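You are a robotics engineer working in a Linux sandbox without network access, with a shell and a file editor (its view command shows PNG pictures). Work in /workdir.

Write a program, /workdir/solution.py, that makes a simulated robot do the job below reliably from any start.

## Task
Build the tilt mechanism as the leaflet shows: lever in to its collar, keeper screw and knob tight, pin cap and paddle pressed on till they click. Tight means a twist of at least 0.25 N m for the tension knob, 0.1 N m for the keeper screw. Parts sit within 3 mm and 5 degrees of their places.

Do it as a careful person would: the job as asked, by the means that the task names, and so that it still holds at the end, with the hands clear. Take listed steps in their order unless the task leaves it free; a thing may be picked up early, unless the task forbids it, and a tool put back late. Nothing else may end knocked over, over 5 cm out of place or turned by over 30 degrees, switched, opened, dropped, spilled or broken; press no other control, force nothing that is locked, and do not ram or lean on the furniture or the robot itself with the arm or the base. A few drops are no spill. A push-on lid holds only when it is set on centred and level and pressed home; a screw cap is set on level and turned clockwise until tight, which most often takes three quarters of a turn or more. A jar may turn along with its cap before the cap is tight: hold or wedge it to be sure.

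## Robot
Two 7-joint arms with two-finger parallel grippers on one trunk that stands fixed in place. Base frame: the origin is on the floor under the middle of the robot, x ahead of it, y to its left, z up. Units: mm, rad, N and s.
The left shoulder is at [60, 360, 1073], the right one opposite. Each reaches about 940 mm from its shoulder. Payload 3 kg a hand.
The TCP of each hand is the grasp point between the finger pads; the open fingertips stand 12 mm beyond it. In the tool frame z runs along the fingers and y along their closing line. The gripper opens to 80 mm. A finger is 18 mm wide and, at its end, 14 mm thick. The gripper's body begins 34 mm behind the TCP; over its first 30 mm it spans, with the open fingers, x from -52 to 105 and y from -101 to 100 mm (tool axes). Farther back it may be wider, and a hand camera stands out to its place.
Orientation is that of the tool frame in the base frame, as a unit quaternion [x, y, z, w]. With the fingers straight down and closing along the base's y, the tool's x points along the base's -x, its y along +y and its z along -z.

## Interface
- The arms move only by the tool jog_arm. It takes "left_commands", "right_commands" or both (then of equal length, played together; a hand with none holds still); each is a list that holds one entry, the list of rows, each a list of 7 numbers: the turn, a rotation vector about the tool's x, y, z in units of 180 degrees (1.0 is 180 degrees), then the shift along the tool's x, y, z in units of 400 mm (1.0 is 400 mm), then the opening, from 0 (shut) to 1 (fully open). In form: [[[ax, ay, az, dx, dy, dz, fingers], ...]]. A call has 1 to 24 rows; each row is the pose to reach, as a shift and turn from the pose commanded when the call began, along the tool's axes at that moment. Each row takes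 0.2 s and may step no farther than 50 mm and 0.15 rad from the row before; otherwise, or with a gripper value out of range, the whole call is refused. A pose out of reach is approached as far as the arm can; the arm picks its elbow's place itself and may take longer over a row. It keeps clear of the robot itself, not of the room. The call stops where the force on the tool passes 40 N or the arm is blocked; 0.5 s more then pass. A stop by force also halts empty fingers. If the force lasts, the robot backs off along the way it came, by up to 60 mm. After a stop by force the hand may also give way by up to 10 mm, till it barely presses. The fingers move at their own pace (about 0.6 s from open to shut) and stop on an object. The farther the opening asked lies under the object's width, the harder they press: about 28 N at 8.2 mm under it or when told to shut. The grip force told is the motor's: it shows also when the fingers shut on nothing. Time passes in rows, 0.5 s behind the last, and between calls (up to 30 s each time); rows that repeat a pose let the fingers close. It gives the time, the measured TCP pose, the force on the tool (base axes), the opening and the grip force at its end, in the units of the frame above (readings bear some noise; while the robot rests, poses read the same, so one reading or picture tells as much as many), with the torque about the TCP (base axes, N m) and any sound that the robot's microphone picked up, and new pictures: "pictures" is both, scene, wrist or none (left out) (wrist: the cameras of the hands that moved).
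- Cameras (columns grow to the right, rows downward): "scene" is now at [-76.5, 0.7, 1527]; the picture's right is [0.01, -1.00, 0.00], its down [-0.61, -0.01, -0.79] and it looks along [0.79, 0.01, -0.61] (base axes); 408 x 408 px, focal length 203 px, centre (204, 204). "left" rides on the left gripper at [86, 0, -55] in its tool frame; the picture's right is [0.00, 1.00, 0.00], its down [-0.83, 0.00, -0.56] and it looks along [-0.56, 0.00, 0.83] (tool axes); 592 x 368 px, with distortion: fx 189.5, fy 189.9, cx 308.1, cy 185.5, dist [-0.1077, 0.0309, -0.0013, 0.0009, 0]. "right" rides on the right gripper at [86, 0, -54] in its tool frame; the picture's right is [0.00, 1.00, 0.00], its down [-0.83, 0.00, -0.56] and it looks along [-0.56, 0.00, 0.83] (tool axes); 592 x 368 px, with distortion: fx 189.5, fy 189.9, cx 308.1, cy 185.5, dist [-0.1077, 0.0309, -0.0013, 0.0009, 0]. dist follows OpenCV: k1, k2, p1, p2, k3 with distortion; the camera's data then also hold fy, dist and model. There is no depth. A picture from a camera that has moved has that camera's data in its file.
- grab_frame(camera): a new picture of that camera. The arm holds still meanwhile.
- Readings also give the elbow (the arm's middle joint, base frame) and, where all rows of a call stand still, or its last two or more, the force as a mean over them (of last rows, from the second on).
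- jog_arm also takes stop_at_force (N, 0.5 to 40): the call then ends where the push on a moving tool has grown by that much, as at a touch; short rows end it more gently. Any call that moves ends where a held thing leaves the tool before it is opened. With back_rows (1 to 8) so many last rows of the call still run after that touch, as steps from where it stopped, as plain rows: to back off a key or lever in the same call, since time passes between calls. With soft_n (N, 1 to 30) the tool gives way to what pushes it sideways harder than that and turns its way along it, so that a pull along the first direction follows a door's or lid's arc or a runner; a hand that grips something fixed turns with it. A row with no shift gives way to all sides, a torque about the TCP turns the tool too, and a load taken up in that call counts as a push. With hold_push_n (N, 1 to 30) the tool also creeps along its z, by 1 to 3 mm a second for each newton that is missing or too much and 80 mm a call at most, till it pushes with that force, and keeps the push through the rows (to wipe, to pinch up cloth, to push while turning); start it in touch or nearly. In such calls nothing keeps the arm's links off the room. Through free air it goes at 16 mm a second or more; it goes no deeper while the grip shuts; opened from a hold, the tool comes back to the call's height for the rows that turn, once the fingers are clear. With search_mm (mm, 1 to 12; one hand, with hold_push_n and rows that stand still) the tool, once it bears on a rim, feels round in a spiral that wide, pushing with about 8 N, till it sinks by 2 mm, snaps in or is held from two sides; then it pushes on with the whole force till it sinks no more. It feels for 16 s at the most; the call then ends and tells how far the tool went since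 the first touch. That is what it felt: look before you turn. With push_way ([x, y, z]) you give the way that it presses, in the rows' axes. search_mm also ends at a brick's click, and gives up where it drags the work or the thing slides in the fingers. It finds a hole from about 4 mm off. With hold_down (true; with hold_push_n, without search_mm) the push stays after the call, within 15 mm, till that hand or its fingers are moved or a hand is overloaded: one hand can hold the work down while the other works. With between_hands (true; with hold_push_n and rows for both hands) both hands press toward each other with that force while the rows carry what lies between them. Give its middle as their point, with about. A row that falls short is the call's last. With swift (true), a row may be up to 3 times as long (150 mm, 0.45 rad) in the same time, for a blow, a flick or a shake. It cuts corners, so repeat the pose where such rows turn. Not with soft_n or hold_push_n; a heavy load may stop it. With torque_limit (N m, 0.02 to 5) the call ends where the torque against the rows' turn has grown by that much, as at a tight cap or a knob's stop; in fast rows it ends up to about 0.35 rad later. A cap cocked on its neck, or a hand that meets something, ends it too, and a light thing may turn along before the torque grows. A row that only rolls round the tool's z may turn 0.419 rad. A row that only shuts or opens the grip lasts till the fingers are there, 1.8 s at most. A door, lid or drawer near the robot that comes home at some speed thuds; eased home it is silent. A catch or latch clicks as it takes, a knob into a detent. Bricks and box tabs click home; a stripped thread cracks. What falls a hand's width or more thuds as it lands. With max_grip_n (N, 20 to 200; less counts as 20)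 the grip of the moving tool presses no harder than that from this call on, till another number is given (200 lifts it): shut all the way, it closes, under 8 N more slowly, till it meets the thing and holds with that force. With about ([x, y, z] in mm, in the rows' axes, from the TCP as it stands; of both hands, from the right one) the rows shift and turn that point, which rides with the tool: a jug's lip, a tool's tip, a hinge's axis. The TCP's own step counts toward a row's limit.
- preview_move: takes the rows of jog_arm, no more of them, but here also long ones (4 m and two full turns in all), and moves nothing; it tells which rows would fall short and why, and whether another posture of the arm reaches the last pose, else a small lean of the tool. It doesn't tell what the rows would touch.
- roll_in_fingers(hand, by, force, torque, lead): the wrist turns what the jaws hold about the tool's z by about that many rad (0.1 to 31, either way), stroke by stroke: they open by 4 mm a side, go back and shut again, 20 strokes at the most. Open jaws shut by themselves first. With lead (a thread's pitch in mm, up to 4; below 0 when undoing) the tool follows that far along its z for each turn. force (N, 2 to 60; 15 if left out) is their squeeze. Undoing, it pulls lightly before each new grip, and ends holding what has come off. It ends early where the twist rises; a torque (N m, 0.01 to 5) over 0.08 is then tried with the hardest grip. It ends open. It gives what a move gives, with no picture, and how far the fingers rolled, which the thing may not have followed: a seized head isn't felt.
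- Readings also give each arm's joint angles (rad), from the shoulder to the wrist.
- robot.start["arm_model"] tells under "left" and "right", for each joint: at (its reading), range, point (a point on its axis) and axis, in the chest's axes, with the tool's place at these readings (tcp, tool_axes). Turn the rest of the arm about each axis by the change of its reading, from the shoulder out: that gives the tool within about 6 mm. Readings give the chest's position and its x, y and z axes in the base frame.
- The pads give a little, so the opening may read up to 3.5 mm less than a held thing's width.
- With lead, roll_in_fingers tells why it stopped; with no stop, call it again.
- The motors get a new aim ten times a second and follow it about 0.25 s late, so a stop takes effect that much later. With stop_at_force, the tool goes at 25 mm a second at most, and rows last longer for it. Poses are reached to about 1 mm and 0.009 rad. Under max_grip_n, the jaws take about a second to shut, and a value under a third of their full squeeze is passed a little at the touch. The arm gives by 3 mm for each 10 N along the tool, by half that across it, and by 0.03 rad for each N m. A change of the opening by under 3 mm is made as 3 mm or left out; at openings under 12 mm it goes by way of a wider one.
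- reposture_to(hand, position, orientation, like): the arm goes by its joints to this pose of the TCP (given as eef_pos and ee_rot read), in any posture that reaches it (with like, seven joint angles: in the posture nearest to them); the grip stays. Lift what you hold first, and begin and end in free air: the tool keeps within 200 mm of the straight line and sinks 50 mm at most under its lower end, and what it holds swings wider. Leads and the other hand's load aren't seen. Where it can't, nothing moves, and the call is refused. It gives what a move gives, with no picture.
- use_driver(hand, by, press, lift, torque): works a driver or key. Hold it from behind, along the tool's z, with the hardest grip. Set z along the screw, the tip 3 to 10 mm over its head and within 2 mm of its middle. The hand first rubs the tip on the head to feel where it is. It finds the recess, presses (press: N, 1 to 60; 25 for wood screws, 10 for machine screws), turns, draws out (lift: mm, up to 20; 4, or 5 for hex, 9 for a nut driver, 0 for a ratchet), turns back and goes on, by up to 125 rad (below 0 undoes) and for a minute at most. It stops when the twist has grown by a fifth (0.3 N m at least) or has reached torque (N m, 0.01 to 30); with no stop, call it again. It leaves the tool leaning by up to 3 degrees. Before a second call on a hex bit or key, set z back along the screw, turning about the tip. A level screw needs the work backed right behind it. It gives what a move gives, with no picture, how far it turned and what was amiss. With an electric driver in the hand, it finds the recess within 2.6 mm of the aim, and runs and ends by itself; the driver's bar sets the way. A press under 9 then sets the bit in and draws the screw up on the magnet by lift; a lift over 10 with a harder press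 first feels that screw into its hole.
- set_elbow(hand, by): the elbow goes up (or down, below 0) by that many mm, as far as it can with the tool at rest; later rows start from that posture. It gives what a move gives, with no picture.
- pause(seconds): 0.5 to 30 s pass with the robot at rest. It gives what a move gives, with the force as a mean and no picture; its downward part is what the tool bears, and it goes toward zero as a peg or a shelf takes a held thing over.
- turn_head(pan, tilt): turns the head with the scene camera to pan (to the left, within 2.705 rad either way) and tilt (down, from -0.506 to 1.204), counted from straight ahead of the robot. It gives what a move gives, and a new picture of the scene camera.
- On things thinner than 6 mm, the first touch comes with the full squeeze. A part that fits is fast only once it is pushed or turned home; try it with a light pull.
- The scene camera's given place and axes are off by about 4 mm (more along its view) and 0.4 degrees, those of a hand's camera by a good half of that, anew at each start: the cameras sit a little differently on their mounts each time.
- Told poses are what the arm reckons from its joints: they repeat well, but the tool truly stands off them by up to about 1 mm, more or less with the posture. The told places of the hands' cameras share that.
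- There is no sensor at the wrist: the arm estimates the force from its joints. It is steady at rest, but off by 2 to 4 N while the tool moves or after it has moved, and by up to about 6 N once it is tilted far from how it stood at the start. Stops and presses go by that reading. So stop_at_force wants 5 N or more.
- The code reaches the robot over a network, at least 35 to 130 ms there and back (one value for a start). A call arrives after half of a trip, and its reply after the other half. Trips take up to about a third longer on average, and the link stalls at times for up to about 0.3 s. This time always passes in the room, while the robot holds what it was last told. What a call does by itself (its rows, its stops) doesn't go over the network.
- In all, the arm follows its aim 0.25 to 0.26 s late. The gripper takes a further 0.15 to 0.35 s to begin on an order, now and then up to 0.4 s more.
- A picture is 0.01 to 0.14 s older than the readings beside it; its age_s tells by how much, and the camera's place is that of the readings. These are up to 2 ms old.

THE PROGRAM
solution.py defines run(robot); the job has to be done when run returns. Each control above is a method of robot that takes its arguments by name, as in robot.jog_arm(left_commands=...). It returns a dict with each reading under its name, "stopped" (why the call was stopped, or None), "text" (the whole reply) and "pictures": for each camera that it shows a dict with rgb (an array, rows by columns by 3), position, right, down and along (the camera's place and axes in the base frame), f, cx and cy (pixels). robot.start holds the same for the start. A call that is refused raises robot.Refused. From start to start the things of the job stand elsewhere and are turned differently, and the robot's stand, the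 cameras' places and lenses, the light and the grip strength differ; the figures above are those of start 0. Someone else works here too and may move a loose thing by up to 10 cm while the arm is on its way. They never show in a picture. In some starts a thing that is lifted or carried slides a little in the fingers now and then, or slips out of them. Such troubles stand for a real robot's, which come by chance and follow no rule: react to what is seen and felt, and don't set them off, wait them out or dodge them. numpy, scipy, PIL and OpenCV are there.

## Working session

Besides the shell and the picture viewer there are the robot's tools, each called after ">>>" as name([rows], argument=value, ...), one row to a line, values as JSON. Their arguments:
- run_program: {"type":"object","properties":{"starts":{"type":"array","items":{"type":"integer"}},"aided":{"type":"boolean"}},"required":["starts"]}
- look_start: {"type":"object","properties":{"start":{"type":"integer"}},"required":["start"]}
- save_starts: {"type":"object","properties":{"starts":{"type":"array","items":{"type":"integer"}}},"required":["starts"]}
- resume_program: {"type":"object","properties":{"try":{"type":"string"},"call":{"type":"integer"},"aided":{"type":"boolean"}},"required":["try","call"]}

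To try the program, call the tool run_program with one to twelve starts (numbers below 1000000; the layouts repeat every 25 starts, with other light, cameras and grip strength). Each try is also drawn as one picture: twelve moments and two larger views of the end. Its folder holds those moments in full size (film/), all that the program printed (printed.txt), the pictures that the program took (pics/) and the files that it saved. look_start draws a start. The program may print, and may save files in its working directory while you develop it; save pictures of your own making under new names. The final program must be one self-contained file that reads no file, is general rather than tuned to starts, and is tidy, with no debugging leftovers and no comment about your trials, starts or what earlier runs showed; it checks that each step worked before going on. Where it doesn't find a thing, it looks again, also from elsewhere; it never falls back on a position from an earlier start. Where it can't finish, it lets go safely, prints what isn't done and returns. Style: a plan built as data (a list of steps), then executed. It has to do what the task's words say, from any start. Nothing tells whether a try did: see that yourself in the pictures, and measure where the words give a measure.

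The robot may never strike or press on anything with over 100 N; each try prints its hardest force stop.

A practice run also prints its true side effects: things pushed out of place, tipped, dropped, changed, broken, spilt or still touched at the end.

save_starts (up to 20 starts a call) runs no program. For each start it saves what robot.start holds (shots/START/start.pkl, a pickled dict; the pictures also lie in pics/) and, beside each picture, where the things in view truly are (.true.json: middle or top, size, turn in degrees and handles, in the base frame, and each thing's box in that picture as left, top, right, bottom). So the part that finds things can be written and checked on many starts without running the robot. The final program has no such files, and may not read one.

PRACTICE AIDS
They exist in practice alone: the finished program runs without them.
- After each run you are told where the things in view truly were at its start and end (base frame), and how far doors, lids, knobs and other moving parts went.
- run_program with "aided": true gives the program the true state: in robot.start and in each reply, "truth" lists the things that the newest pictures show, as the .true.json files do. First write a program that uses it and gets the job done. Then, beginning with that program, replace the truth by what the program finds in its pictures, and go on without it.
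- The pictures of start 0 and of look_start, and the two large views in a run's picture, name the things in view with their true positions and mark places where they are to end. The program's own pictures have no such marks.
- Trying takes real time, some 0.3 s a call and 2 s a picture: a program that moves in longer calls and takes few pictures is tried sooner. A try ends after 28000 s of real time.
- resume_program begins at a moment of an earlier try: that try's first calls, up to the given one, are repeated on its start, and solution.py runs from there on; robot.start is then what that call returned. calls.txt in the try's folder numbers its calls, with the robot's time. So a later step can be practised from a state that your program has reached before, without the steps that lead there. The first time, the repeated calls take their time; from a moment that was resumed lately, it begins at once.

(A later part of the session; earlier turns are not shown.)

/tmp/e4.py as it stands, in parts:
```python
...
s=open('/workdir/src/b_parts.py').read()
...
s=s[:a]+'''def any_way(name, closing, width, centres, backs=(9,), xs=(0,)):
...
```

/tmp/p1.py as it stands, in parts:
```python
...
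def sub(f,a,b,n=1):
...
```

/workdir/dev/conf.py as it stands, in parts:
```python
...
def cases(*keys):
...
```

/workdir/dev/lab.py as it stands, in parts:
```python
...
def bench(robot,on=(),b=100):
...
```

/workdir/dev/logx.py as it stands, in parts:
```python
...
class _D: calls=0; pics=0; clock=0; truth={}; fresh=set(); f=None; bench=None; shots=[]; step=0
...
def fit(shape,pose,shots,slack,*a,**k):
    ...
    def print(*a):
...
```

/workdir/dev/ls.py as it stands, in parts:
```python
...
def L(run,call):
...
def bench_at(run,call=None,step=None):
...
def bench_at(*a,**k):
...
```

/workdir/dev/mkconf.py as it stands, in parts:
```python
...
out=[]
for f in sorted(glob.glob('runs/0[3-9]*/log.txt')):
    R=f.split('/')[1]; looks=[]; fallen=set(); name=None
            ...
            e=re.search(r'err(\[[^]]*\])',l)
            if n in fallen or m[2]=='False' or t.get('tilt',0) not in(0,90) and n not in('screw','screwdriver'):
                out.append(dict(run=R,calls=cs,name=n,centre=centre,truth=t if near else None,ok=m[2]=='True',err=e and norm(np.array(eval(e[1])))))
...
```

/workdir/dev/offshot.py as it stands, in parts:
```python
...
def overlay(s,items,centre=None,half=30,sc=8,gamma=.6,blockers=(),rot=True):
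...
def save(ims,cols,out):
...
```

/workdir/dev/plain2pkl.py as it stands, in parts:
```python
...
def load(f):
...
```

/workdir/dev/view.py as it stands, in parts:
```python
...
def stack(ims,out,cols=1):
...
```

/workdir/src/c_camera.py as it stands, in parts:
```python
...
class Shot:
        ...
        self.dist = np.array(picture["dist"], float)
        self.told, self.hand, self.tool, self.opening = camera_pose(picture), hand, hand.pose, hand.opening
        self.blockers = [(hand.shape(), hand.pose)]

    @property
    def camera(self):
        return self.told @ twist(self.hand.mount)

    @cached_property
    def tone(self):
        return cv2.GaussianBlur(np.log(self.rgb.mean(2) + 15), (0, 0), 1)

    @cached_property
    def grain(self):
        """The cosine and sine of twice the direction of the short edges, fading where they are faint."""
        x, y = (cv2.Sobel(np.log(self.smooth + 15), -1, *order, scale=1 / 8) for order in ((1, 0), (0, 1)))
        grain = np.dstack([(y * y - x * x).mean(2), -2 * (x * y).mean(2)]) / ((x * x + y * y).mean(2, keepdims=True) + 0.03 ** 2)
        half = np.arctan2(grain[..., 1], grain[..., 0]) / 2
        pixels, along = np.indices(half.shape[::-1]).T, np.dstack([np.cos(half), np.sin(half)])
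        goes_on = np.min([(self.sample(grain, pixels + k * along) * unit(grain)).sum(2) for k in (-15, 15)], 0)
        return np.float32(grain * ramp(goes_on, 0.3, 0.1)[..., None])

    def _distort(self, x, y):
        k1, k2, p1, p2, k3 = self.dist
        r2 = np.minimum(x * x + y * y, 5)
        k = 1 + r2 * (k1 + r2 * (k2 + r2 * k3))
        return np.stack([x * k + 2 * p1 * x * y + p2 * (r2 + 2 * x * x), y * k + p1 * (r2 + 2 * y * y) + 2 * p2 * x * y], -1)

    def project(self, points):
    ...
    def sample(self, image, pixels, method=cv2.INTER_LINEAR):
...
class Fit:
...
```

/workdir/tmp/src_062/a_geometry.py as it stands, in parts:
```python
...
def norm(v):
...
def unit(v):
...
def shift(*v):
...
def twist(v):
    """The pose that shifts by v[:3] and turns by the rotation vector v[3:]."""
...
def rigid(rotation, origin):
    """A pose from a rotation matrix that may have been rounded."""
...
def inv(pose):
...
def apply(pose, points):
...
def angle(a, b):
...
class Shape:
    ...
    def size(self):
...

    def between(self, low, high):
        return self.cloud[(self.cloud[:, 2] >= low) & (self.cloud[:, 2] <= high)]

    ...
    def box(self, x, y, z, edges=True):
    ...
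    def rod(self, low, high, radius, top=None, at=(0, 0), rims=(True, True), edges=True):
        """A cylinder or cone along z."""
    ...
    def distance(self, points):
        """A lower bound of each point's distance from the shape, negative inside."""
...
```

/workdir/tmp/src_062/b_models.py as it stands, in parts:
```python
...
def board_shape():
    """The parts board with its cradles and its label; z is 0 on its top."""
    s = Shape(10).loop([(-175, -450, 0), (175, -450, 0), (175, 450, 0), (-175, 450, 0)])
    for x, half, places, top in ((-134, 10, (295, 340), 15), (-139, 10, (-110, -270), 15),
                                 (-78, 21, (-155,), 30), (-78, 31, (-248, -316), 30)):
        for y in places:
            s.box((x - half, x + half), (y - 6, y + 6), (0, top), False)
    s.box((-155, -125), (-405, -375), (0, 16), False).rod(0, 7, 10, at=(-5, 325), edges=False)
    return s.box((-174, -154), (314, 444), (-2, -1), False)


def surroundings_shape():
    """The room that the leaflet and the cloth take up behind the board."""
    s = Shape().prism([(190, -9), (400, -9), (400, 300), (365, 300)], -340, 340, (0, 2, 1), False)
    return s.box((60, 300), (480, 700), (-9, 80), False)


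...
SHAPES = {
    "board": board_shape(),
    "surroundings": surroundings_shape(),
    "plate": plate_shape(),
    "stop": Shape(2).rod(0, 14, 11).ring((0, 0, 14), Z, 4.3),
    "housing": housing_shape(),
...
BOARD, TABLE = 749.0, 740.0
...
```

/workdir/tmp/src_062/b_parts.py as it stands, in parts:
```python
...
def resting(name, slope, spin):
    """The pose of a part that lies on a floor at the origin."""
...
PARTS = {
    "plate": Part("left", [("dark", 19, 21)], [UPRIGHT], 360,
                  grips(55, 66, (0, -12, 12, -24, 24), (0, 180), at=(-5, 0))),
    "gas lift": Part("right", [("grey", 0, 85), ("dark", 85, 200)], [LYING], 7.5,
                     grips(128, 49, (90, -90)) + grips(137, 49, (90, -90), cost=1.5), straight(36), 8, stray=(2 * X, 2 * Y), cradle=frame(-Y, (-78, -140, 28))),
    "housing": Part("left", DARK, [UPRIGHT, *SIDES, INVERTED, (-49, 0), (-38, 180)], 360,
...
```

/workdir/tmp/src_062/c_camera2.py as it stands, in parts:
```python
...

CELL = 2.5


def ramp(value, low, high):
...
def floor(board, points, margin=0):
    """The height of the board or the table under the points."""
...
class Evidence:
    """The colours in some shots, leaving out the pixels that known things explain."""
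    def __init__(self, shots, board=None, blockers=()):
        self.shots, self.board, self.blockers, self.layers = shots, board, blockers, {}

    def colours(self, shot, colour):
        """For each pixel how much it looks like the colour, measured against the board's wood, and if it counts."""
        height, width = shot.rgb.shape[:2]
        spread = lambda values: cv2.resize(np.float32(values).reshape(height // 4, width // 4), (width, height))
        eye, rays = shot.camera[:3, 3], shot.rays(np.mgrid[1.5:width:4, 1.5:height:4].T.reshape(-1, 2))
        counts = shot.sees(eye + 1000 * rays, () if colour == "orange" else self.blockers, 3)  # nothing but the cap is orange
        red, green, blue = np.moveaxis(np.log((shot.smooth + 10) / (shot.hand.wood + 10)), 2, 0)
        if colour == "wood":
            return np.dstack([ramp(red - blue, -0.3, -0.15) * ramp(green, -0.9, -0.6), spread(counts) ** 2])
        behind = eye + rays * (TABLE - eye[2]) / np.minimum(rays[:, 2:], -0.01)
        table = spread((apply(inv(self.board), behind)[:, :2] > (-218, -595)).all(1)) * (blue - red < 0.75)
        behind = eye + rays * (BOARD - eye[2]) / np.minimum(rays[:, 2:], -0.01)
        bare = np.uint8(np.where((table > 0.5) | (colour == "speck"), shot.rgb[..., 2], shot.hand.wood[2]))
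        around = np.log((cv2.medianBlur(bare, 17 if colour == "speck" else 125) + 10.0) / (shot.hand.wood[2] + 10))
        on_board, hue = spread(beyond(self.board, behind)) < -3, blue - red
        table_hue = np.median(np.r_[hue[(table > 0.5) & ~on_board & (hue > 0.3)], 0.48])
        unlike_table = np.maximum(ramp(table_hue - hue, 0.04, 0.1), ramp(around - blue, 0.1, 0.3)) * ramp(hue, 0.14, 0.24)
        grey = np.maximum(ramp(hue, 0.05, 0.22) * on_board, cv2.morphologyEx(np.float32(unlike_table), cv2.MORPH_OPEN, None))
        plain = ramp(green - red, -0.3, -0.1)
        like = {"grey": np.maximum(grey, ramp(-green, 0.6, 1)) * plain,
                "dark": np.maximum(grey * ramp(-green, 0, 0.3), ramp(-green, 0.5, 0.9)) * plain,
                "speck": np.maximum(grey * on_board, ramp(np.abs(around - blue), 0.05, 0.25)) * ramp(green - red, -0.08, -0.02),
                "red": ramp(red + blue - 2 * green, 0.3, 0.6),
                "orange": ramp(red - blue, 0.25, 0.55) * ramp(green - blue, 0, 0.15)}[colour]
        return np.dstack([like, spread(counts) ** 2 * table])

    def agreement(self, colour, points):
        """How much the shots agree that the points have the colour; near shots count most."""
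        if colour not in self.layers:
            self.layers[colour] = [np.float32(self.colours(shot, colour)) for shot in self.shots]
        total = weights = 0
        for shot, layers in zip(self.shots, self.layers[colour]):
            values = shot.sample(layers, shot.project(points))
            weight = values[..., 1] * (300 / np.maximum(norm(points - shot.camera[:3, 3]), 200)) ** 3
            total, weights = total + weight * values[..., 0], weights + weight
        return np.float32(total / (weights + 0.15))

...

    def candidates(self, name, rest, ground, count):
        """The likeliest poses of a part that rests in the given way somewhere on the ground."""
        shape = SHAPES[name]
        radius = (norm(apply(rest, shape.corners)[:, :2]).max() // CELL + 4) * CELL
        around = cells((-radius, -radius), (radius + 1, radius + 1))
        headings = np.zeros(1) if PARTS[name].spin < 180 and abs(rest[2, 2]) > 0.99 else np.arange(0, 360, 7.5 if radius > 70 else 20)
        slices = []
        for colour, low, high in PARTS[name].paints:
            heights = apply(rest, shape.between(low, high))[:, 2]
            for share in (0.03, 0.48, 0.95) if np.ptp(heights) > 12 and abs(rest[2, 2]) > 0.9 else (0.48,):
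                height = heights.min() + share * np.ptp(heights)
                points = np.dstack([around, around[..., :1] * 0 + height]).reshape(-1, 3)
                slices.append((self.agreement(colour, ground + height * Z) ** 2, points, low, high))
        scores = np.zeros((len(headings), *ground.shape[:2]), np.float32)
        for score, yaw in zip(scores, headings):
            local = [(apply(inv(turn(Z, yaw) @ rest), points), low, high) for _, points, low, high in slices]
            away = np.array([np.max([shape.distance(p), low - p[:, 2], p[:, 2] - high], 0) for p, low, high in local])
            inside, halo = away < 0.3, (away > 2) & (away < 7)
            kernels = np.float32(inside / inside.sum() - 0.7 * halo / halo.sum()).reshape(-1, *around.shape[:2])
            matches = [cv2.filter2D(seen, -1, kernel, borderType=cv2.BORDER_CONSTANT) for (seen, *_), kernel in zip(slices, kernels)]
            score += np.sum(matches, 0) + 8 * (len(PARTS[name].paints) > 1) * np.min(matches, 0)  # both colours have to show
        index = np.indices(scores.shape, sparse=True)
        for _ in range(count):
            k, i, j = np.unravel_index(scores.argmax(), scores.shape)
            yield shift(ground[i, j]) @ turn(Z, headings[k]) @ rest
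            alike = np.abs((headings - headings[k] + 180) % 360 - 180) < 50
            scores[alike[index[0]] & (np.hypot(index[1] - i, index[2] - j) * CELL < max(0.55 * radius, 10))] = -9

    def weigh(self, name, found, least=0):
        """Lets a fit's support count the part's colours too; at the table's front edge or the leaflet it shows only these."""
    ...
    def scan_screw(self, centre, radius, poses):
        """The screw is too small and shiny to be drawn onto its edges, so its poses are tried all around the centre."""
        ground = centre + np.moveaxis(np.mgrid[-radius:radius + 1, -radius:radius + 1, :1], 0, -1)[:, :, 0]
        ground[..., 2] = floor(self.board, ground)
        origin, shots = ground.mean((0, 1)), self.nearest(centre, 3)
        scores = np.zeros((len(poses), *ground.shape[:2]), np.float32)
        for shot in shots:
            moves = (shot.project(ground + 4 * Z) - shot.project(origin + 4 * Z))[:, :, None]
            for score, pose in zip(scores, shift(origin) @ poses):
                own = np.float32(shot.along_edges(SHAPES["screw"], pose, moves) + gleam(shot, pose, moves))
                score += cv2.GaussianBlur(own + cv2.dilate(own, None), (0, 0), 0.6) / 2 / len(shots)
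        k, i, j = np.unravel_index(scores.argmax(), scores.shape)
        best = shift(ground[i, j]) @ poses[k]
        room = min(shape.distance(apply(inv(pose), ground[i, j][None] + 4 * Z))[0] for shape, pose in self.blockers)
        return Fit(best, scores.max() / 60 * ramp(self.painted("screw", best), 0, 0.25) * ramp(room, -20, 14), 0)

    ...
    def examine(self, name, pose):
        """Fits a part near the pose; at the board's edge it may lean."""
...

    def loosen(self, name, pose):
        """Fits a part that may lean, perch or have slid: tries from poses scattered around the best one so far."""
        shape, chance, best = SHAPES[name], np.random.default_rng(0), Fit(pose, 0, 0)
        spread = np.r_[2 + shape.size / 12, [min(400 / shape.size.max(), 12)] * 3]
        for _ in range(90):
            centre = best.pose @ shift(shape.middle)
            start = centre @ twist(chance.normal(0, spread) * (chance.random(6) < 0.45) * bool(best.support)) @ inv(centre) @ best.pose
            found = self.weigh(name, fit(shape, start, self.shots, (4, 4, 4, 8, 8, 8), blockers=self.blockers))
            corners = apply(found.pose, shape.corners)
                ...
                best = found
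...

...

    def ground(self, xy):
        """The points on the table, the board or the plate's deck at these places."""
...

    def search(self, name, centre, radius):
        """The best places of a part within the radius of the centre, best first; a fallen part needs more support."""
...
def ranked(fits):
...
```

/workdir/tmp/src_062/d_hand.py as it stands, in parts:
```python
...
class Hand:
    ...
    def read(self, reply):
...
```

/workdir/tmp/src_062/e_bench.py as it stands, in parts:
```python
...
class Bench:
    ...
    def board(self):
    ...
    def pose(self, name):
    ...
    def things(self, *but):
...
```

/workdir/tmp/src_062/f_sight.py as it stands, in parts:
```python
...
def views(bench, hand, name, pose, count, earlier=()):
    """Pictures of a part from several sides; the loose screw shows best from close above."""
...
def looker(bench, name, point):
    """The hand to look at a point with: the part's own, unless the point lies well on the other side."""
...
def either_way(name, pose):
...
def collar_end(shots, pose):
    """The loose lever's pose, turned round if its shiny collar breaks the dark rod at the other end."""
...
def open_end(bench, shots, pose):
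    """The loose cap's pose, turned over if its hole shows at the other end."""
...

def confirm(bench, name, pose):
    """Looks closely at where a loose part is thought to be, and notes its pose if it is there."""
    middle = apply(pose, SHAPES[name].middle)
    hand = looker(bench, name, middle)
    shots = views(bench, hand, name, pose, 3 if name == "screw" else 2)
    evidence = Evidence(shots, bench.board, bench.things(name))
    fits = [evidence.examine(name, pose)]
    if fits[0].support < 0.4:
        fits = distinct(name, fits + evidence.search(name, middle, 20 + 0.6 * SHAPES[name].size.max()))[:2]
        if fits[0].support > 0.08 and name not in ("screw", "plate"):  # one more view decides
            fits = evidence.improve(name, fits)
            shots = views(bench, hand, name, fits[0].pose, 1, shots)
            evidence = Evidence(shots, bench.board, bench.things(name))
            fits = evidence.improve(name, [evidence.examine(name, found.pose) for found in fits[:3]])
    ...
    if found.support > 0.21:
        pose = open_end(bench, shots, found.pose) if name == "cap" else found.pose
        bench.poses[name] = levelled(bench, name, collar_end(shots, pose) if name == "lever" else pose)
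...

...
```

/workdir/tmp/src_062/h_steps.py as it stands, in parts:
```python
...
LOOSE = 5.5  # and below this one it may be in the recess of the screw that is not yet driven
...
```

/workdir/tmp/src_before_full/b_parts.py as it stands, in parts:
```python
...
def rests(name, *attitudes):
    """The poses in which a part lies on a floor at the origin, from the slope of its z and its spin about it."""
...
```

View /tmp/o.png

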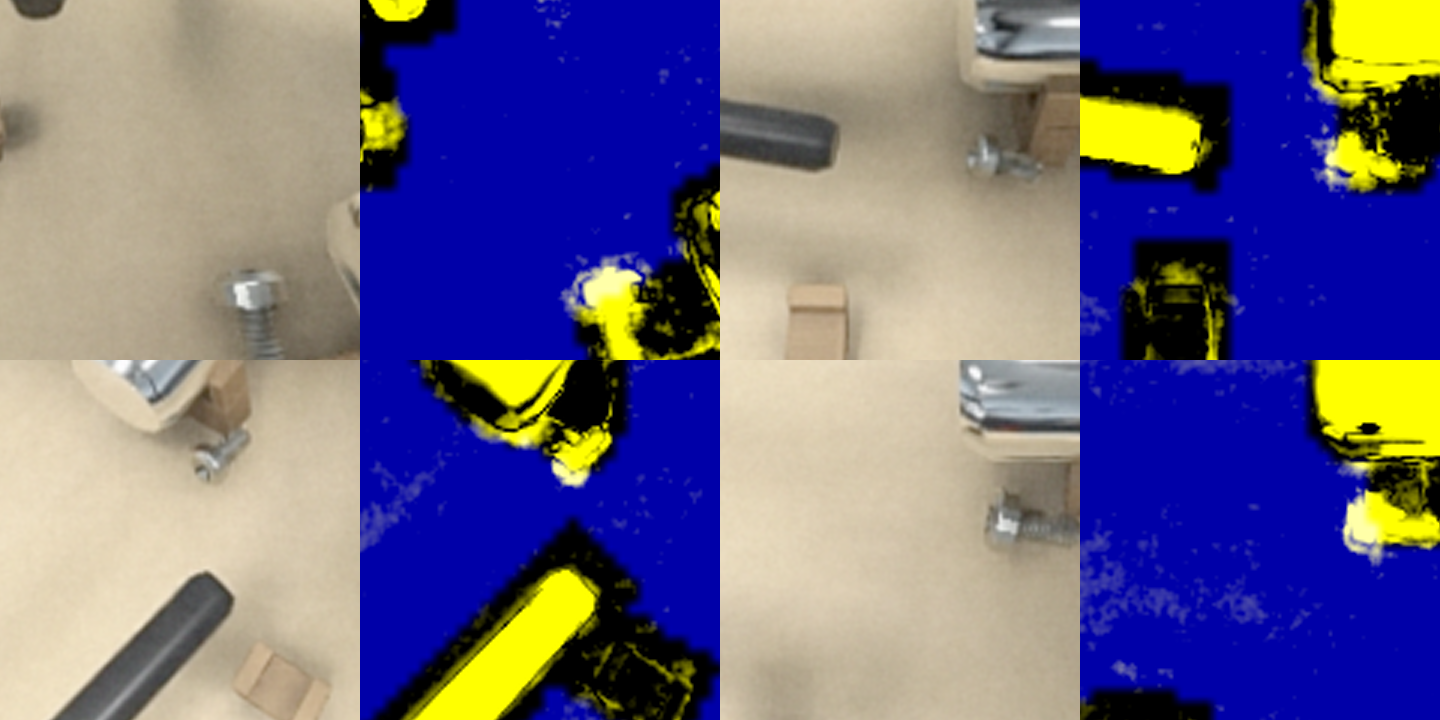

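```bash
cd /workdir; export OMP_NUM_THREADS=1; cp -r src src_064pre; cat > /tmp/e1.py <<'E'
exec(open('/tmp/p1.py').read())
sub('a_geometry.py','''    def between(self, low, high):''','''    @cached_property
    def skin(self):
        """Some evenly spread points of the surface, counted from the middle, and their normals."""
        points = np.random.default_rng(0).uniform(self.corners.min(0) - 1, self.corners.max(0) + 1, (40000, 3))
        points, chosen = points[np.abs(self.distance(points) - 0.4) < 0.4], [0]
        while len(chosen) < 120:
            chosen.append(cKDTree(points[chosen]).query(points)[0].argmax())
        points = points[chosen]
        normals = unit(np.stack([self.distance(points + step) - self.distance(points - step) for step in 0.3 * np.eye(3)], 1))
        return np.float32([points - 0.6 * normals - self.middle, normals])

    def between(self, low, high):''')
sub('b_models.py','''    """The parts board with its cradles and its label; z is 0 on its top."""''','''    """The parts board with its wooden cradles; z is 0 on its top."""''')
sub('b_models.py','''    s.box((-155, -125), (-405, -375), (0, 16), False).rod(0, 7, 10, at=(-5, 325), edges=False)
    return s.box((-174, -154), (314, 444), (-2, -1), False)''','''    return s.box((-155, -125), (-405, -375), (0, 16), False).rod(0, 7, 10, at=(-5, 325), edges=False)''')
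sub('b_models.py','''    """The room that the leaflet and the cloth take up behind the board."""''','''    """The room that the leaflet and the cloth take up behind the board, and the board's label."""''')
sub('b_models.py','''    return s.box((60, 300), (480, 700), (-9, 80), False)''','''    return s.box((60, 300), (480, 700), (-9, 80), False).box((-174, -154), (314, 444), (-2, -1), False)''')
sub('c_camera2.py','''        self.shots, self.board, self.blockers, self.layers = shots, board, blockers, {}

    def colours(self, shot, colour):
        """For each pixel how much it looks like the colour, measured against the board's wood, and if it counts."""''','''        self.shots, self.board, self.blockers, self.known = shots, board, blockers, {}
        self.lookalikes = [thing for thing in blockers if thing[0] is not SHAPES["board"]]

    def layers(self, colour):
        if colour not in self.known:
            self.known[colour] = [np.float32(self.colours(shot, colour)) for shot in self.shots]
        return zip(self.shots, self.known[colour])

    def colours(self, shot, colour):
        """For each pixel: how much it looks like the colour, if it counts, and its vote for or against a part of that colour."""''')
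sub('c_camera2.py','''() if colour == "orange" else self.blockers, 3)''','''() if colour == "orange" else self.lookalikes, 3)''')
sub('c_camera2.py','''        return np.dstack([like, spread(counts) ** 2 * table])''','''        counts, sure = spread(counts) ** 2 * table, 1 if colour in ("red", "orange") else ramp(hue, 0.14, 0.3)
        return np.dstack([like, counts, cv2.GaussianBlur((like * (0.5 + 0.9 * sure) - 0.4) * counts, (0, 0), 1)])''')
sub('c_camera2.py','''        if colour not in self.layers:
            self.layers[colour] = [np.float32(self.colours(shot, colour)) for shot in self.shots]
        total = weights = 0
        for shot, layers in zip(self.shots, self.layers[colour]):''','''        total = weights = 0
        for shot, layers in self.layers(colour):''')
sub('c_camera2.py','''    def candidates(self, name''','''    def cover(self, name, turns, middles, centre):
        """For each of many poses near the centre, the votes of the pixels that the part would cover."""
        points, normals = SHAPES[name].skin[:, None] @ np.float32(turns.as_matrix()).transpose(0, 2, 1)
        points, total = points + np.float32(middles)[:, None], 0
        for shot, layers in self.layers(PARTS[name].paints[-1][0]):
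            sight = points - np.float32(shot.camera[:3, 3])
            areas = np.abs((normals * sight).sum(-1)) / norm(sight) ** 3 * norm(centre - shot.camera[:3, 3]) ** 2
            total = total + (areas * shot.sample(layers, shot.project(points))[..., 2]).mean(1)
        return 2 * total / len(self.shots) - 0.03 * np.maximum(floor(self.board, points, -2) - points[..., 2], 0).max(1)

    def tumbled(self, name, centre, radius):
        """Yields poses near the centre in which a part, lying in any way at all, best covers its colour in the shots."""
        shape, chance, found = SHAPES[name], np.random.default_rng(0), []
        spots = centre * (1, 1, 0) + chance.uniform((-radius, -radius, TABLE), (radius, radius, BOARD + 65), (60000, 3))
        spots = spots[np.argsort(-self.agreement(PARTS[name].paints[-1][0], spots))[:600]]
        turns = Rotation.random(3000, random_state=0)
        middles = chance.choice(spots, 3000) + 0.6 * turns.apply(chance.choice(shape.skin[0], 3000))
        best = np.argsort(-self.cover(name, turns, middles, centre))
        for count, spread in zip((300, 150, 100, 60, 40, 30, 30, 20, 20, 20), np.geomspace(1, 0.12, 10)):
            parents = np.repeat(best[:count], 900 // count)
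            steps = chance.normal(0, spread, (len(parents), 7)) * (np.arange(len(parents)) % (900 // count) > 0)[:, None]
            turns = Rotation.from_rotvec(steps[:, :3] * min(0.5, 20 / shape.size.max())) * turns[parents]
            turns, middles = turns * Rotation.from_rotvec(0.4 * steps[:, 3:4] * Z), middles[parents] + 4 * steps[:, 4:]
            scores = self.cover(name, turns, middles, centre).reshape(count, -1)
            best = (scores.argmax(1) + np.arange(count) * scores.shape[1])[np.argsort(-scores.max(1))]
        for axes, middle in zip(turns[best].as_matrix(), middles[best]):
            if not any(norm(middle - at) < 8 and angle(axes[:, 2], other[:, 2]) < 15
                       and (PARTS[name].spin < 180 or abs(axes[:, 0] @ other[:, 0]) > 0.95) for other, at in found):
                found.append((axes, middle))
                yield rigid(axes, middle) @ shift(-shape.middle)

    def candidates(self, name''')
sub('c_camera2.py','''ground[i, j][None] + 4 * Z))[0] for shape, pose in self.blockers)''','''ground[i, j][None] + 4 * Z))[0] for shape, pose in self.lookalikes)''')
old=open('src/c_camera2.py').read(); a=old.index('    def loosen('); b=old.index('    def ground(')
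sub('c_camera2.py',old[a:b],'''    def judged(self, name, found):
        """The fit with its support raised by how well it covers the part's colour, and lowered if it would sink in or float."""
        corners, middle = apply(found.pose, SHAPES[name].corners), apply(found.pose, SHAPES[name].middle)
        height, overlap = (corners[:, 2] - floor(self.board, corners, -2)).min(), self.overlap(name, found.pose)
        cover = self.cover(name, Rotation.from_matrix(found.pose[None, :3, :3]), middle[None], middle)[0]
        doubt = max(ramp(-height, 2, 6), ramp(overlap, 5, 9), ramp(min(height, -overlap), 2.5, 6))
        return replace(found, support=(found.support + 0.15 * (cover - 0.3)) * (1 - 0.5 * doubt))

    def loosen(self, name, pose, rounds):
        """Fits a part that may lean, perch or have slid: tries from poses scattered around the best one so far."""
        shape, chance, best = SHAPES[name], np.random.default_rng(0), Fit(pose, -1, 0)
        spread = np.r_[2 + shape.size / 12, [min(400 / shape.size.max(), 12)] * 3]
        for i in range(rounds):
            centre = best.pose @ shift(shape.middle)
            start = centre @ twist(chance.normal(0, spread) * (chance.random(6) < 0.45) * (i > 0)) @ inv(centre) @ best.pose
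            found = self.weigh(name, fit(shape, start, self.shots, (4, 4, 4, 8, 8, 8), blockers=self.blockers))
            best = ranked([best, self.judged(name, replace(found, support=LOOSE * found.support))])[0]
        return best

    def improve(self, name, fits, centre, radius):
        """The fits, best first; if none is good, with those of a part that lies in any other way near the centre."""
        fits = ranked(self.judged(name, found) for found in fits)
        if fits[0].support < 0.48:
            fits = ranked(fits + [self.loosen(name, pose, 6) for pose in itertools.islice(self.tumbled(name, centre, radius), 6)])
        if fits[0].support < 0.42:
            fits = ranked(fits + [self.loosen(name, found.pose, 60) for found in fits[:3]])
        return fits

''')
sub('c_camera2.py','CELL = 2.5\n','CELL = 2.5\nLOOSE = 0.75  # a fit that may lean freely finds more support by chance\n')
E
python3 /tmp/e1.py; sh dev/build.sh dev/logx.py >/dev/null; cat dev/base.py; cat dev/build.sh; cat dev/evset.py | head -40; ls tmp/*.pkl
```

```text
"""offline helpers: exec(open('dev/base.py').read())"""
import glob,json,pickle,os,re,time,sys
exec(''.join(open(f).read() for f in sorted(glob.glob('/workdir/src/*.py'))))
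np.set_printoptions(precision=1,suppress=True,linewidth=170)
NAMES={'mechanism plate':'plate','rubber stop':'stop','rocker housing':'housing','pivot pin':'pin','tension spring':'spring','spring sleeve':'sleeve','spring washer':'washer','height lever':'lever','lever keeper':'keeper','short gas lift':'gas lift','pin cap':'cap','tension knob':'knob','height paddle':'paddle','cross screwdriver':'screwdriver','keeper screw':'screw'}
def offtruth(st):
    t={}
    for f in glob.glob(f'/workdir/shots/{st}/pics/*.true.json'):
        for x in json.load(open(f))['things']: t[NAMES.get(x['name'],x['name'])]=x
    for f in glob.glob(f'/workdir/runs/026_start{st}/survey.pkl'):
        for d in pickle.load(open(f,'rb')):
            for x in d['truth'] or []: t[NAMES.get(x['name'],x['name'])]=x
    return t
def world(st,seed=0):
    t=offtruth(st); rng=np.random.default_rng(st+100*seed)
    board=shift(t['pin']['centre'][0]+134,t['pin']['centre'][1]-321,749)
    W={'board':board,'surroundings':board}
    for n,x in t.items():
        if n not in PARTS: continue
        c=np.array(x['centre'],float); fl=shift(c[0],c[1],float(floor(board,c)))
        if PARTS[n].cradle is not None: W[n]=board@PARTS[n].cradle
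        elif n in('plate','housing'): W[n]=fl@turn(Z,x['yaw']+90)
        elif n=='keeper': W[n]=fl@turn(Z,x['yaw']-90)
        elif n=='paddle': W[n]=fl@turn(Z,x['yaw']-180)@resting(n,*LYING)
        elif n=='screw': W[n]=fl@turn(Z,rng.uniform(0,360))@resting(n,*(INVERTED if x['tilt']>150 else (14,0)))
        elif x['tilt']>5:
            out=unit([beyond(board,c+a)-beyond(board,c) for a in np.eye(3)])
            W[n]=shift(c)@turn(np.cross(Z,out),x['tilt'])@shift(-SHAPES[n].middle)
        else: W[n]=fl
    W['screwdriver']=board@shift(76,-250,0)@turn(Z,90)@resting('screwdriver',2.3,0)
    W.setdefault('screw',board@shift(38,-440,0)@turn(Z,rng.uniform(0,360))@resting("screw",14,0))
    W.setdefault('washer',board@PARTS['washer'].cradle)
    return W
def sethand(h,p):
    h.pose=h.aim=p; h.joints=h.arm.strain([p])[1][0]
def offbench(st,on=(),seed=0):
    class Rb: start=pickle.load(open(f'/workdir/shots/{st}/start.pkl','rb'))
    B=Bench(Rb); B.poses=world(st,seed)
    if on: B.poses['plate']=B.board@WORK
    for n in on:
        if n!='plate': del B.poses[n]; B.mounted[n]=SEATS[n]
    for h in B.hands: sethand(h,parked(h))
    return B
def why(B,h,tool,op,*but):
    c,q=h.arm.strain([tool]); sh=h.shape(op)
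    print('strain',c,q.round(2).tolist(),'wrist',h.arm.links(q)[0][-1],'floor %.1f'%B.headroom(sh,tool),
          {n:round(g,1) for n in [*B.poses,*B.mounted] if n not in but and (g:=gap(sh,tool,apply(B.pose(n),SHAPES[n].cloud)))<15})
#!/bin/sh
# build.sh [extra files]: concatenates src/*.py and the extras into solution.py
cd /workdir; cat src/*.py "$@" > solution.py; python3 -m py_compile solution.py
"""python3 dev/evset.py TAG [names] : replay the searches of tmp/set.pkl -> tmp/set_TAG.pkl"""
exec(open('/workdir/dev/ls.py').read())
tag=sys.argv[1]; names=sys.argv[2].split(',') if len(sys.argv)>2 else ['keeper','knob','sleeve','spring','pin','washer','housing','gas lift']
if os.path.exists(f'/tmp/{tag}.py'): exec(open(f'/tmp/{tag}.py').read())
S=[c for c in pickle.load(open('tmp/set.pkl','rb')) if c[2] in names]
seen=set(); res={}
for i,(R,cs,n,centre,p,where) in enumerate(S):
    key=(R[4:],n,*(centre//20).astype(int),*(p//10).astype(int))
    if key in seen or (where=='absent' and n not in('keeper','pin') and i%2): continue
    seen.add(key)
    B=bench_at(R,cs[0]); B.poses.pop(n,None)
    fits=distinct(n,Evidence([L(R,c) for c in cs],B.board,B.things()).search(n,centre,120+SHAPES[n].size.max()/2))
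    e=[norm(apply(f.pose,SHAPES[n].middle)-p) for f in fits]
    res[R,cs[-1],n,where]=(max([f.support for f,d in zip(fits,e) if d<12],default=0),max([f.support for f,d in zip(fits,e) if d>40],default=0))
pickle.dump(res,open(f'tmp/set_{tag}.pkl','wb'))
tmp/conf.pkl
tmp/conf_res0.pkl
tmp/conf_res1.pkl
tmp/drv_cases.pkl
tmp/dryfail0.pkl
tmp/dryfail1.pkl
tmp/dryfail10.pkl
tmp/dryfail11.pkl
tmp/dryfail12.pkl
tmp/dryfail13.pkl
tmp/dryfail14.pkl
tmp/dryfail15.pkl
tmp/dryfail16.pkl
tmp/dryfail17.pkl
tmp/dryfail18.pkl
tmp/dryfail19.pkl
tmp/dryfail2.pkl
tmp/dryfail23.pkl
tmp/dryfail4.pkl
tmp/dryfail5.pkl
tmp/dryfail6.pkl
tmp/dryfail7.pkl
tmp/dryfail8.pkl
tmp/dryfail9.pkl
tmp/evplate.pkl
tmp/mount19.pkl
tmp/plate.pkl
tmp/plate2.pkl
tmp/s6.pkl
tmp/screw_ref.pkl
tmp/set.pkl
tmp/set_both.pkl
tmp/set_both2.pkl
tmp/set_new.pkl
tmp/set_old.pkl
tmp/st.pkl
tmp/st_048_start39_512.pkl
tmp/st_048_start40_449.pkl
tmp/st_048_start52_410.pkl
```

```bash
cd /workdir; export OMP_NUM_THREADS=1; cat > /tmp/e2.py <<'E'
exec(open('/tmp/p1.py').read())
old=open('src/c_camera2.py').read(); a=old.index('    def improve('); b=old.index('    def ground(')
sub('c_camera2.py',old[a:b],'''    def scrutinise(self, name, pose, guess):
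        """The best fit of a part that was at the pose and may now lie in any way near the guess."""
        centre, radius = apply(guess, SHAPES[name].middle), 20 + 0.6 * SHAPES[name].size.max()
        fits = ranked([self.examine(name, pose)] + self.search(name, centre, radius))
        if name in ("screw", "plate"):
            return fits[0]
        fits = ranked(self.judged(name, found) for found in fits)
        if fits[0].support < 0.48:
            poses = [guess, *itertools.islice(self.tumbled(name, centre, radius), 6)]
            fits = ranked(fits[:2] + [self.loosen(name, start, 6) for start in poses])
        if 0.05 < fits[0].support < 0.42:
            fits = ranked(fits + [self.loosen(name, found.pose, 50) for found in fits[:3]])
        return fits[0]

''')
old=open('src/f_sight.py').read(); a=old.index('def confirm('); b=old.index('        pose = open_end(')
sub('f_sight.py',old[a:b],'''def confirm(bench, name, pose):
    """Looks closely at where a loose part is thought to be, and notes its pose if it is there."""
    hand = looker(bench, name, apply(pose, SHAPES[name].middle))
    shots = views(bench, hand, name, pose, 3 if name == "screw" else 2)
    evidence = Evidence(shots, bench.board, bench.things(name))
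    found = evidence.examine(name, pose)
    if found.support < 0.4:
        found = evidence.scrutinise(name, pose, pose)
        if found.support > 0.08 and name not in ("screw", "plate"):  # one more view decides
            shots = views(bench, hand, name, found.pose, 1, shots)
            found = Evidence(shots, bench.board, bench.things(name)).scrutinise(name, pose, found.pose)
    if found.support > 0.21:
''')
E
python3 /tmp/e2.py; cat > dev/evconf2.py <<'E'
"""python3 dev/evconf2.py PART TAG [fallen|normal]: replay confirm() on stored shots -> tmp/c2_TAG_PART.pkl"""
exec(open('/workdir/dev/ls.py').read())
part,tag,kind=int(sys.argv[1]),sys.argv[2],sys.argv[3]
C=pickle.load(open('tmp/conf.pkl' if kind=='fallen' else 'tmp/confn.pkl','rb')); seen=set(); cases=[]
for c in C:
    key=(c['run'],c['name'],tuple(c['truth']['centre']) if c['truth'] else tuple((c['centre']//25).astype(int)))
    if key in seen or c['name'] in('screw','screwdriver') or c['run'] in('038_start29','063_start108'): continue
    seen.add(key); cases.append(c)
if kind=='fallen': cases=[c for c in cases if len(c['calls'])>2 or not c['ok'] or c['truth'] and c['truth'].get('tilt',0) not in (0,90)]
out=[]
for c in cases[part::2]:
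    n=c['name']; B=bench_at(c['run'],c['calls'][0]); pose=B.poses.pop(n,B.missing.get(n)); B.mounted.pop(n,None); S=[L(c['run'],k) for k in c['calls'][:3]]
    if pose is None or norm(apply(pose,SHAPES[n].middle)-c['centre'])>15: pose=shift(c['centre']*(1,1,0)+BOARD*Z)@resting(n,*PARTS[n].rests[0])
    t=time.time(); E=Evidence(S[:2],B.board,B.things()); f=E.examine(n,pose); first=f.support; stage=0
    if f.support<.4:
        f=E.scrutinise(n,pose,pose); stage=1
        if len(S)>2: E=Evidence(S,B.board,B.things()); f=E.scrutinise(n,pose,f.pose); stage=2
    m=apply(f.pose,SHAPES[n].middle)
    out.append((c,dict(pose=f.pose,sup=f.support,first=first,stage=stage,cpu=time.time()-t,prior=pose,cover=float(E.cover(n,Rotation.from_matrix(f.pose[None,:3,:3]),m[None],m)[0])))); pickle.dump(out,open(f'tmp/c2_{tag}_{part}.pkl','wb'))
print(len(out))
E
sed -e "s#runs/0\[3-9\]\*/log.txt#runs/063*/log.txt#" -e "s#if n in fallen or m\[2\]=='False' or t.get('tilt',0) not in(0,90) and n not in('screw','screwdriver'):#if n not in fallen and m[2]=='True' and len(cs)>2:#" -e "s#tmp/conf.pkl#tmp/confn.pkl#g" dev/mkconf.py > dev/mkconfn.py; python3 dev/mkconfn.py
cat > /tmp/q.py <<'E'
exec(open('dev/ls.py').read())
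ims=[]
for R,cs,n,c in (('061_start105',(797,799,801),'paddle',(740,-280,760)),('061_start102',(292,294,297),'spring',(800,260,760)),('061_start20',(150,153,155),'pin',(627,420,760)),('061_start20',(150,168,170),'washer',(750,430,760))):
    B=bench_at(R,cs[0]); S=[L(R,k) for k in cs]; E=Evidence(S,B.board,B.things())
    pose=shift(c[0],c[1],BOARD)@resting(n,*PARTS[n].rests[0])
    t=time.time(); f=E.scrutinise(n,pose,pose); print(n,'%.2f'%f.support,apply(f.pose,SHAPES[n].middle),f.pose[:3,2]*100,'cpu %.1f'%(time.time()-t))
    ims+=[overlay(s,[(SHAPES[n],f.pose)],apply(f.pose,SHAPES[n].middle),half=60,sc=3) for s in S]
save(ims,6,'/tmp/o.png')
E
python3 /tmp/q.py
```

```text
63 [(('cap', True, True), 2), (('housing', True, True), 4), (('knob', True, True), 16), (('paddle', False, True), 1), (('pin', True, True), 4), (('screw', True, True), 16), (('screwdriver', True, True), 3), (('sleeve', True, True), 4), (('spring', True, True), 2), (('stop', True, True), 1), (('washer', True, True), 10)]
paddle 1.36 [ 727.6 -281.6  785.5] [ 81.4 -11.  -57. ] cpu 2.7
spring 1.45 [807.  270.3 769.2] [-17.5 -98.4  -3.5] cpu 2.0
pin 2.12 [627.8 407.4 765.1] [12.6 97.6 17.8] cpu 1.7
washer 2.29 [737.3 444.2 766.8] [-86.1  50.6   4.2] cpu 2.3
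```

```bash
cd /workdir; export OMP_NUM_THREADS=1; cat > /tmp/q7.py <<'E'
exec(open('dev/ls.py').read())
R,cs,n,c='061_start102',(292,294,297),'spring',(800,260,760)
B=bench_at(R,cs[0]); S=[L(R,k) for k in cs]; E=Evidence(S,B.board,B.things())
p=next(E.tumbled(n,np.array(c,float),50)); m=apply(p,SHAPES[n].middle)
print(E.cover(n,Rotation.from_matrix(p[None,:3,:3]),m[None],m),[l.max((0,1)) for s,l in E.layers('grey')],norm(SHAPES[n].skin[1]).max(),SHAPES[n].skin.shape)
f=E.weigh(n,fit(SHAPES[n],p,S,(4,4,4,8,8,8),blockers=E.blockers)); print(f.support,E.judged(n,f).support)
E
python3 /tmp/q7.py; grep -n "def norm" -A3 src/a_geometry.py
```

```text
[0.6] [array([1., 1., 1.], dtype=float32), array([1., 1., 1.], dtype=float32), array([1., 1., 1.], dtype=float32)] 1.0 (2, 120, 3)
0.288400466644212 0.3333930210148228
29:def norm(v):
30-    return np.linalg.norm(v, axis=-1)
31-
32-
```

```bash
cd /workdir; export OMP_NUM_THREADS=1; grep -n "LOOSE" src/*.py | cut -c1-150; sed -i 's/LOOSE/FREELY/' src/c_camera2.py; python3 /tmp/q.py
```

```text
src/c_camera2.py:6:LOOSE = 0.75  # a fit that may lean freely finds more support by chance
src/c_camera2.py:221:            best = ranked([best, self.judged(name, replace(found, support=LOOSE * found.support))])[0]
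src/h_steps.py:9:LOOSE = 5.5  # and below this one it may be in the recess of the screw that is not yet driven
src/h_steps.py:373:        gain, before = min(LOOSE - height, STROKE_LEAD) if count == 1 else before - height, height
paddle 0.21 [ 727.5 -281.1  786.6] [ 80.6  -6.7 -58.9] cpu 7.1
spring 0.29 [804.2 271.8 765.2] [-18.6 -97.9   8.1] cpu 5.9
pin 0.43 [626.9 407.2 766.1] [14.5 97.8 15.1] cpu 6.4
washer 0.31 [738.4 445.  767.4] [ 85.2 -52.3  -0.9] cpu 5.9
```

```bash
cd /workdir; export OMP_NUM_THREADS=1; cat > dev/rpconf2.py <<'E'
exec(open('/workdir/dev/base.py').read())
D=sum([pickle.load(open(f'tmp/c2_{sys.argv[1]}_{p}.pkl','rb')) for p in (0,1)],[])
def err(c,r):
    n=c['name']; t=c['truth']
    if not t: return 999,0
    e=apply(r['pose'],SHAPES[n].middle)-t['centre']; a=angle(r['pose'][:3,2],Z); tt=t.get('tilt',0)
    return norm(e),abs(a-tt) if n in('housing','keeper','knob') else min(abs(a-tt),abs(180-a-tt))
k=0; lim=(3,5) if 'n' in sys.argv[1] else (5,12)
for c,r in D:
    e=err(c,r); ok=e[0]<lim[0] and e[1]<lim[1]
    if c['truth'] and ok and r['sup']>.23: k+=1; continue
    if not c['truth'] and (r['sup']<.17 or r['cover']>.45): continue
    t=c['truth'] or {'centre':apply(r['pose'],SHAPES[c['name']].middle)}
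    print(c['run'][:3]+'/'+c['run'][9:],c['calls'][0],c['name'],len(c['calls']),'z%d t%d'%(t['centre'][2],t.get('tilt',0)),'first%2d s%2d c%2d e%.0f/%.0f'%(100*r['first'],100*r['sup'],100*r['cover'],*e),'GOOD' if ok else '')
print(k,'good of',sum(bool(c['truth']) for c,_ in D),'cpu %.0f'%np.mean([r['cpu'] for _,r in D]))
E
(python3 dev/evconf2.py 0 n1 normal & python3 dev/evconf2.py 1 n1 normal; wait); python3 dev/rpconf2.py n1
```

```text
21
20
40 good of 40 cpu 6
```

```bash
cd /workdir; export OMP_NUM_THREADS=1; (python3 dev/evconf2.py 0 f1 fallen & python3 dev/evconf2.py 1 f1 fallen; wait); python3 dev/rpconf2.py f1
```

```text
110
111
033/14 499 knob 2 z770 t0 first 0 s24 c77 e4/175 
033/15 270 cap 2 z778 t90 first 8 s42 c97 e1/28 
038/33 330 knob 2 z770 t0 first 0 s26 c79 e4/174 
059/66 851 keeper 3 z758 t0 first13 s21 c44 e999/0 
059/80 350 spring 3 z764 t0 first 2 s27 c16 e999/0 
048/37 310 knob 2 z761 t0 first14 s22 c69 e19/18 
058/50 154 cap 2 z755 t0 first 0 s22 c18 e999/0 
059/66 426 lever 3 z763 t90 first25 s55 c42 e7/0 
059/66 775 keeper 2 z813 t42 first 5 s 0 c 0 e13/42 
059/67 366 sleeve 2 z771 t0 first 0 s49 c39 e999/0 
059/67 428 sleeve 3 z767 t0 first 5 s40 c32 e999/0 
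059/69 468 lever 3 z764 t89 first 5 s51 c42 e16/1 
059/79 476 lever 3 z765 t89 first 1 s61 c42 e13/0 
059/80 368 spring 3 z766 t90 first18 s18 c10 e7/5 
059/82 518 lever 3 z757 t92 first 2 s48 c33 e12/0 
150 good of 160 cpu 5
```

```bash
cd /workdir; export OMP_NUM_THREADS=1
cat > /tmp/q8.py <<'E'
exec(open('dev/ls.py').read())
D=sum([pickle.load(open(f'tmp/c2_{t}_{p}.pkl','rb')) for p in (0,1) for t in('f1','n1')],[])
for c,r in D:
    n=c['name']
    if n not in('lever','pin') or not c['truth']: continue
    B=bench_at(c['run'],c['calls'][0]); B.poses.pop(n,None); B.mounted.pop(n,None); S=[L(c['run'],k) for k in c['calls'][:3]]; E=Evidence(S,B.board,B.things()); sh=SHAPES[n]
    ax=lambda p:(apply(p,sh.middle)-c['truth']['centre'])@p[:3,2]
    out=[]
    for p in either_way(n,r['pose']) if n=='lever' else [r['pose']]:
        fs=[E.judged(n,E.weigh(n,fit(sh,p@shift(0,0,s),S,(1,1,1,.3,.3,.3),(3,2,1.5),E.blockers))) for s in range(-21,22,3)]
        b=ranked(fs); out.append('%.1f (%.3f; next %.3f)'%(ax(b[0].pose),b[0].support,max(f.support for f in fs if abs(ax(f.pose)-ax(b[0].pose))>4)))
    print(c['run'],c['calls'][0],n,'was %.1f'%ax(r['pose']),'->',*out)
E
python3 /tmp/q8.py
```

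```text
033_start10 205 pin was 0.8 -> 0.8 (0.515; next 0.307)
033_start13 131 pin was 0.4 -> 0.4 (0.603; next 0.381)
033_start4 282 pin was -0.5 -> -0.5 (0.375; next 0.247)
038_start27 351 lever was -2.5 -> -5.3 (0.324; next 0.311) 1.8 (0.318; next 0.280)
048_start59 353 lever was 0.3 -> 0.3 (0.931; next 0.784) -0.4 (0.809; next 0.772)
058_start61 429 lever was 0.2 -> 0.3 (0.574; next 0.529) -0.4 (0.804; next 0.697)
059_start67 223 pin was 0.3 -> 0.4 (0.545; next 0.403)
059_start69 523 lever was 3.2 -> -0.2 (0.874; next 0.734) 0.2 (0.758; next 0.695)
059_start76 154 pin was 0.5 -> 0.5 (0.654; next 0.405)
059_start77 134 pin was -2.2 -> -1.7 (0.475; next 0.345)
059_start78 210 pin was 0.2 -> 0.2 (0.493; next 0.303)
059_start79 254 pin was 0.3 -> 0.3 (0.491; next 0.339)
059_start79 529 lever was 0.3 -> 0.2 (0.857; next 0.703) -0.3 (0.736; next 0.658)
059_start81 202 pin was 0.6 -> 0.7 (0.409; next 0.279)
059_start82 540 lever was -0.1 -> -0.3 (0.873; next 0.754) -0.1 (0.630; next 0.588)
033_start11 470 lever was 0.9 -> 0.8 (0.896; next 0.733) -4.1 (0.776; next 0.734)
033_start8 175 pin was -0.6 -> -0.6 (0.593; next 0.394)
048_start59 331 lever was -0.6 -> -0.6 (0.888; next 0.755) 0.5 (0.756; next 0.722)
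059_start66 426 lever was 6.5 -> 0.5 (0.739; next 0.607) -0.9 (0.654; next 0.592)
059_start67 200 pin was -0.8 -> -0.8 (0.688; next 0.426)
059_start69 468 lever was 15.6 -> -0.8 (0.739; next 0.581) 0.3 (0.617; next 0.585)
059_start75 515 lever was 0.7 -> 0.7 (0.882; next 0.738) -0.8 (0.761; next 0.696)
059_start78 189 pin was -0.9 -> -0.9 (0.637; next 0.458)
059_start78 229 pin was 0.1 -> 0.2 (0.502; next 0.298)
059_start79 232 pin was -0.1 -> -0.0 (0.669; next 0.500)
059_start79 476 lever was 13.2 -> 0.7 (0.867; next 0.687) -0.9 (0.717; next 0.680)
059_start81 221 pin was -0.4 -> -0.3 (0.486; next 0.347)
059_start82 518 lever was 12.3 -> 0.6 (0.642; next 0.544) -0.8 (0.464; next 0.427)
063_start110 169 pin was 0.3 -> 0.4 (0.479; next 0.357)
063_start112 146 pin was 0.0 -> 0.1 (0.554; next 0.392)
063_start20 127 pin was -0.3 -> -0.3 (0.498; next 0.337)
```

```bash
cd /workdir; export OMP_NUM_THREADS=1; cat > /tmp/q8.py <<'E'
exec(open('dev/ls.py').read())
C=[c for c in pickle.load(open('tmp/conf.pkl','rb')) if c['name']=='lever' and c['truth']]
D={(c['run'],c['calls'][0]):r for c,r in sum([pickle.load(open(f'tmp/c2_{t}_{p}.pkl','rb')) for p in (0,1) for t in('f1','n1')],[])}
for c in C:
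    n='lever'; B=bench_at(c['run'],c['calls'][0]); pose=B.poses.pop(n,B.missing.get(n)); B.mounted.pop(n,None); S=[L(c['run'],k) for k in c['calls'][:3]]; E=Evidence(S,B.board,B.things()); sh=SHAPES[n]
    r=D.get((c['run'],c['calls'][0])); pose=r['pose'] if r else E.scrutinise(n,pose,shift(c['centre'])@shift(-sh.middle)).pose
    b=[ranked(E.weigh(n,fit(sh,p@shift(0,0,s),S,(1,1,1,.3,.3,.3),(3,2,1.5),E.blockers)) for s in range(-21,22,3))[0] for p in either_way(n,pose)]
    best=ranked(b)[0].pose
    print(c['run'],c['calls'][0],len(S),'%.2f %.2f'%(b[0].support,b[1].support),'err %.1f'%norm(apply(best,sh.middle)-c['truth']['centre']),'agree',collar_end(S,best)[:3,2]@best[:3,2]>0,c['truth']['centre'])
E
python3 /tmp/q8.py
```

```text
033_start11 470 2 0.85 0.72 err 1.7 agree True [619.0, -185.0, 765.0]
038_start27 351 3 0.36 0.35 err 5.5 agree False [636.0, 88.0, 807.0]
048_start59 331 3 0.86 0.74 err 0.8 agree True [635.0, -72.0, 762.0]
048_start59 353 2 0.82 0.71 err 0.5 agree True [649.0, -471.0, 748.0]
058_start61 398 2 0.80 0.67 err 0.3 agree True [616.0, -192.0, 767.0]
058_start61 415 2 0.81 0.73 err 1.7 agree True [616.0, -192.0, 767.0]
058_start61 429 2 0.70 0.79 err 1.8 agree True [643.0, -191.0, 757.0]
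058_start61 440 2 0.66 0.56 err 0.9 agree True [643.0, -191.0, 757.0]
059_start66 426 3 0.72 0.64 err 1.2 agree True [617.0, -166.0, 763.0]
059_start69 468 3 0.71 0.59 err 0.9 agree True [617.0, -73.0, 764.0]
059_start69 523 2 0.83 0.72 err 0.6 agree True [617.0, -73.0, 765.0]
059_start75 515 3 0.85 0.73 err 0.7 agree True [621.0, -190.0, 763.0]
059_start79 476 3 0.84 0.69 err 1.3 agree True [633.0, -75.0, 765.0]
059_start79 529 2 0.83 0.71 err 1.2 agree True [634.0, -75.0, 765.0]
059_start82 518 3 0.63 0.53 err 1.2 agree True [656.0, -183.0, 757.0]
059_start82 540 2 0.77 0.66 err 1.5 agree True [660.0, -522.0, 748.0]
```

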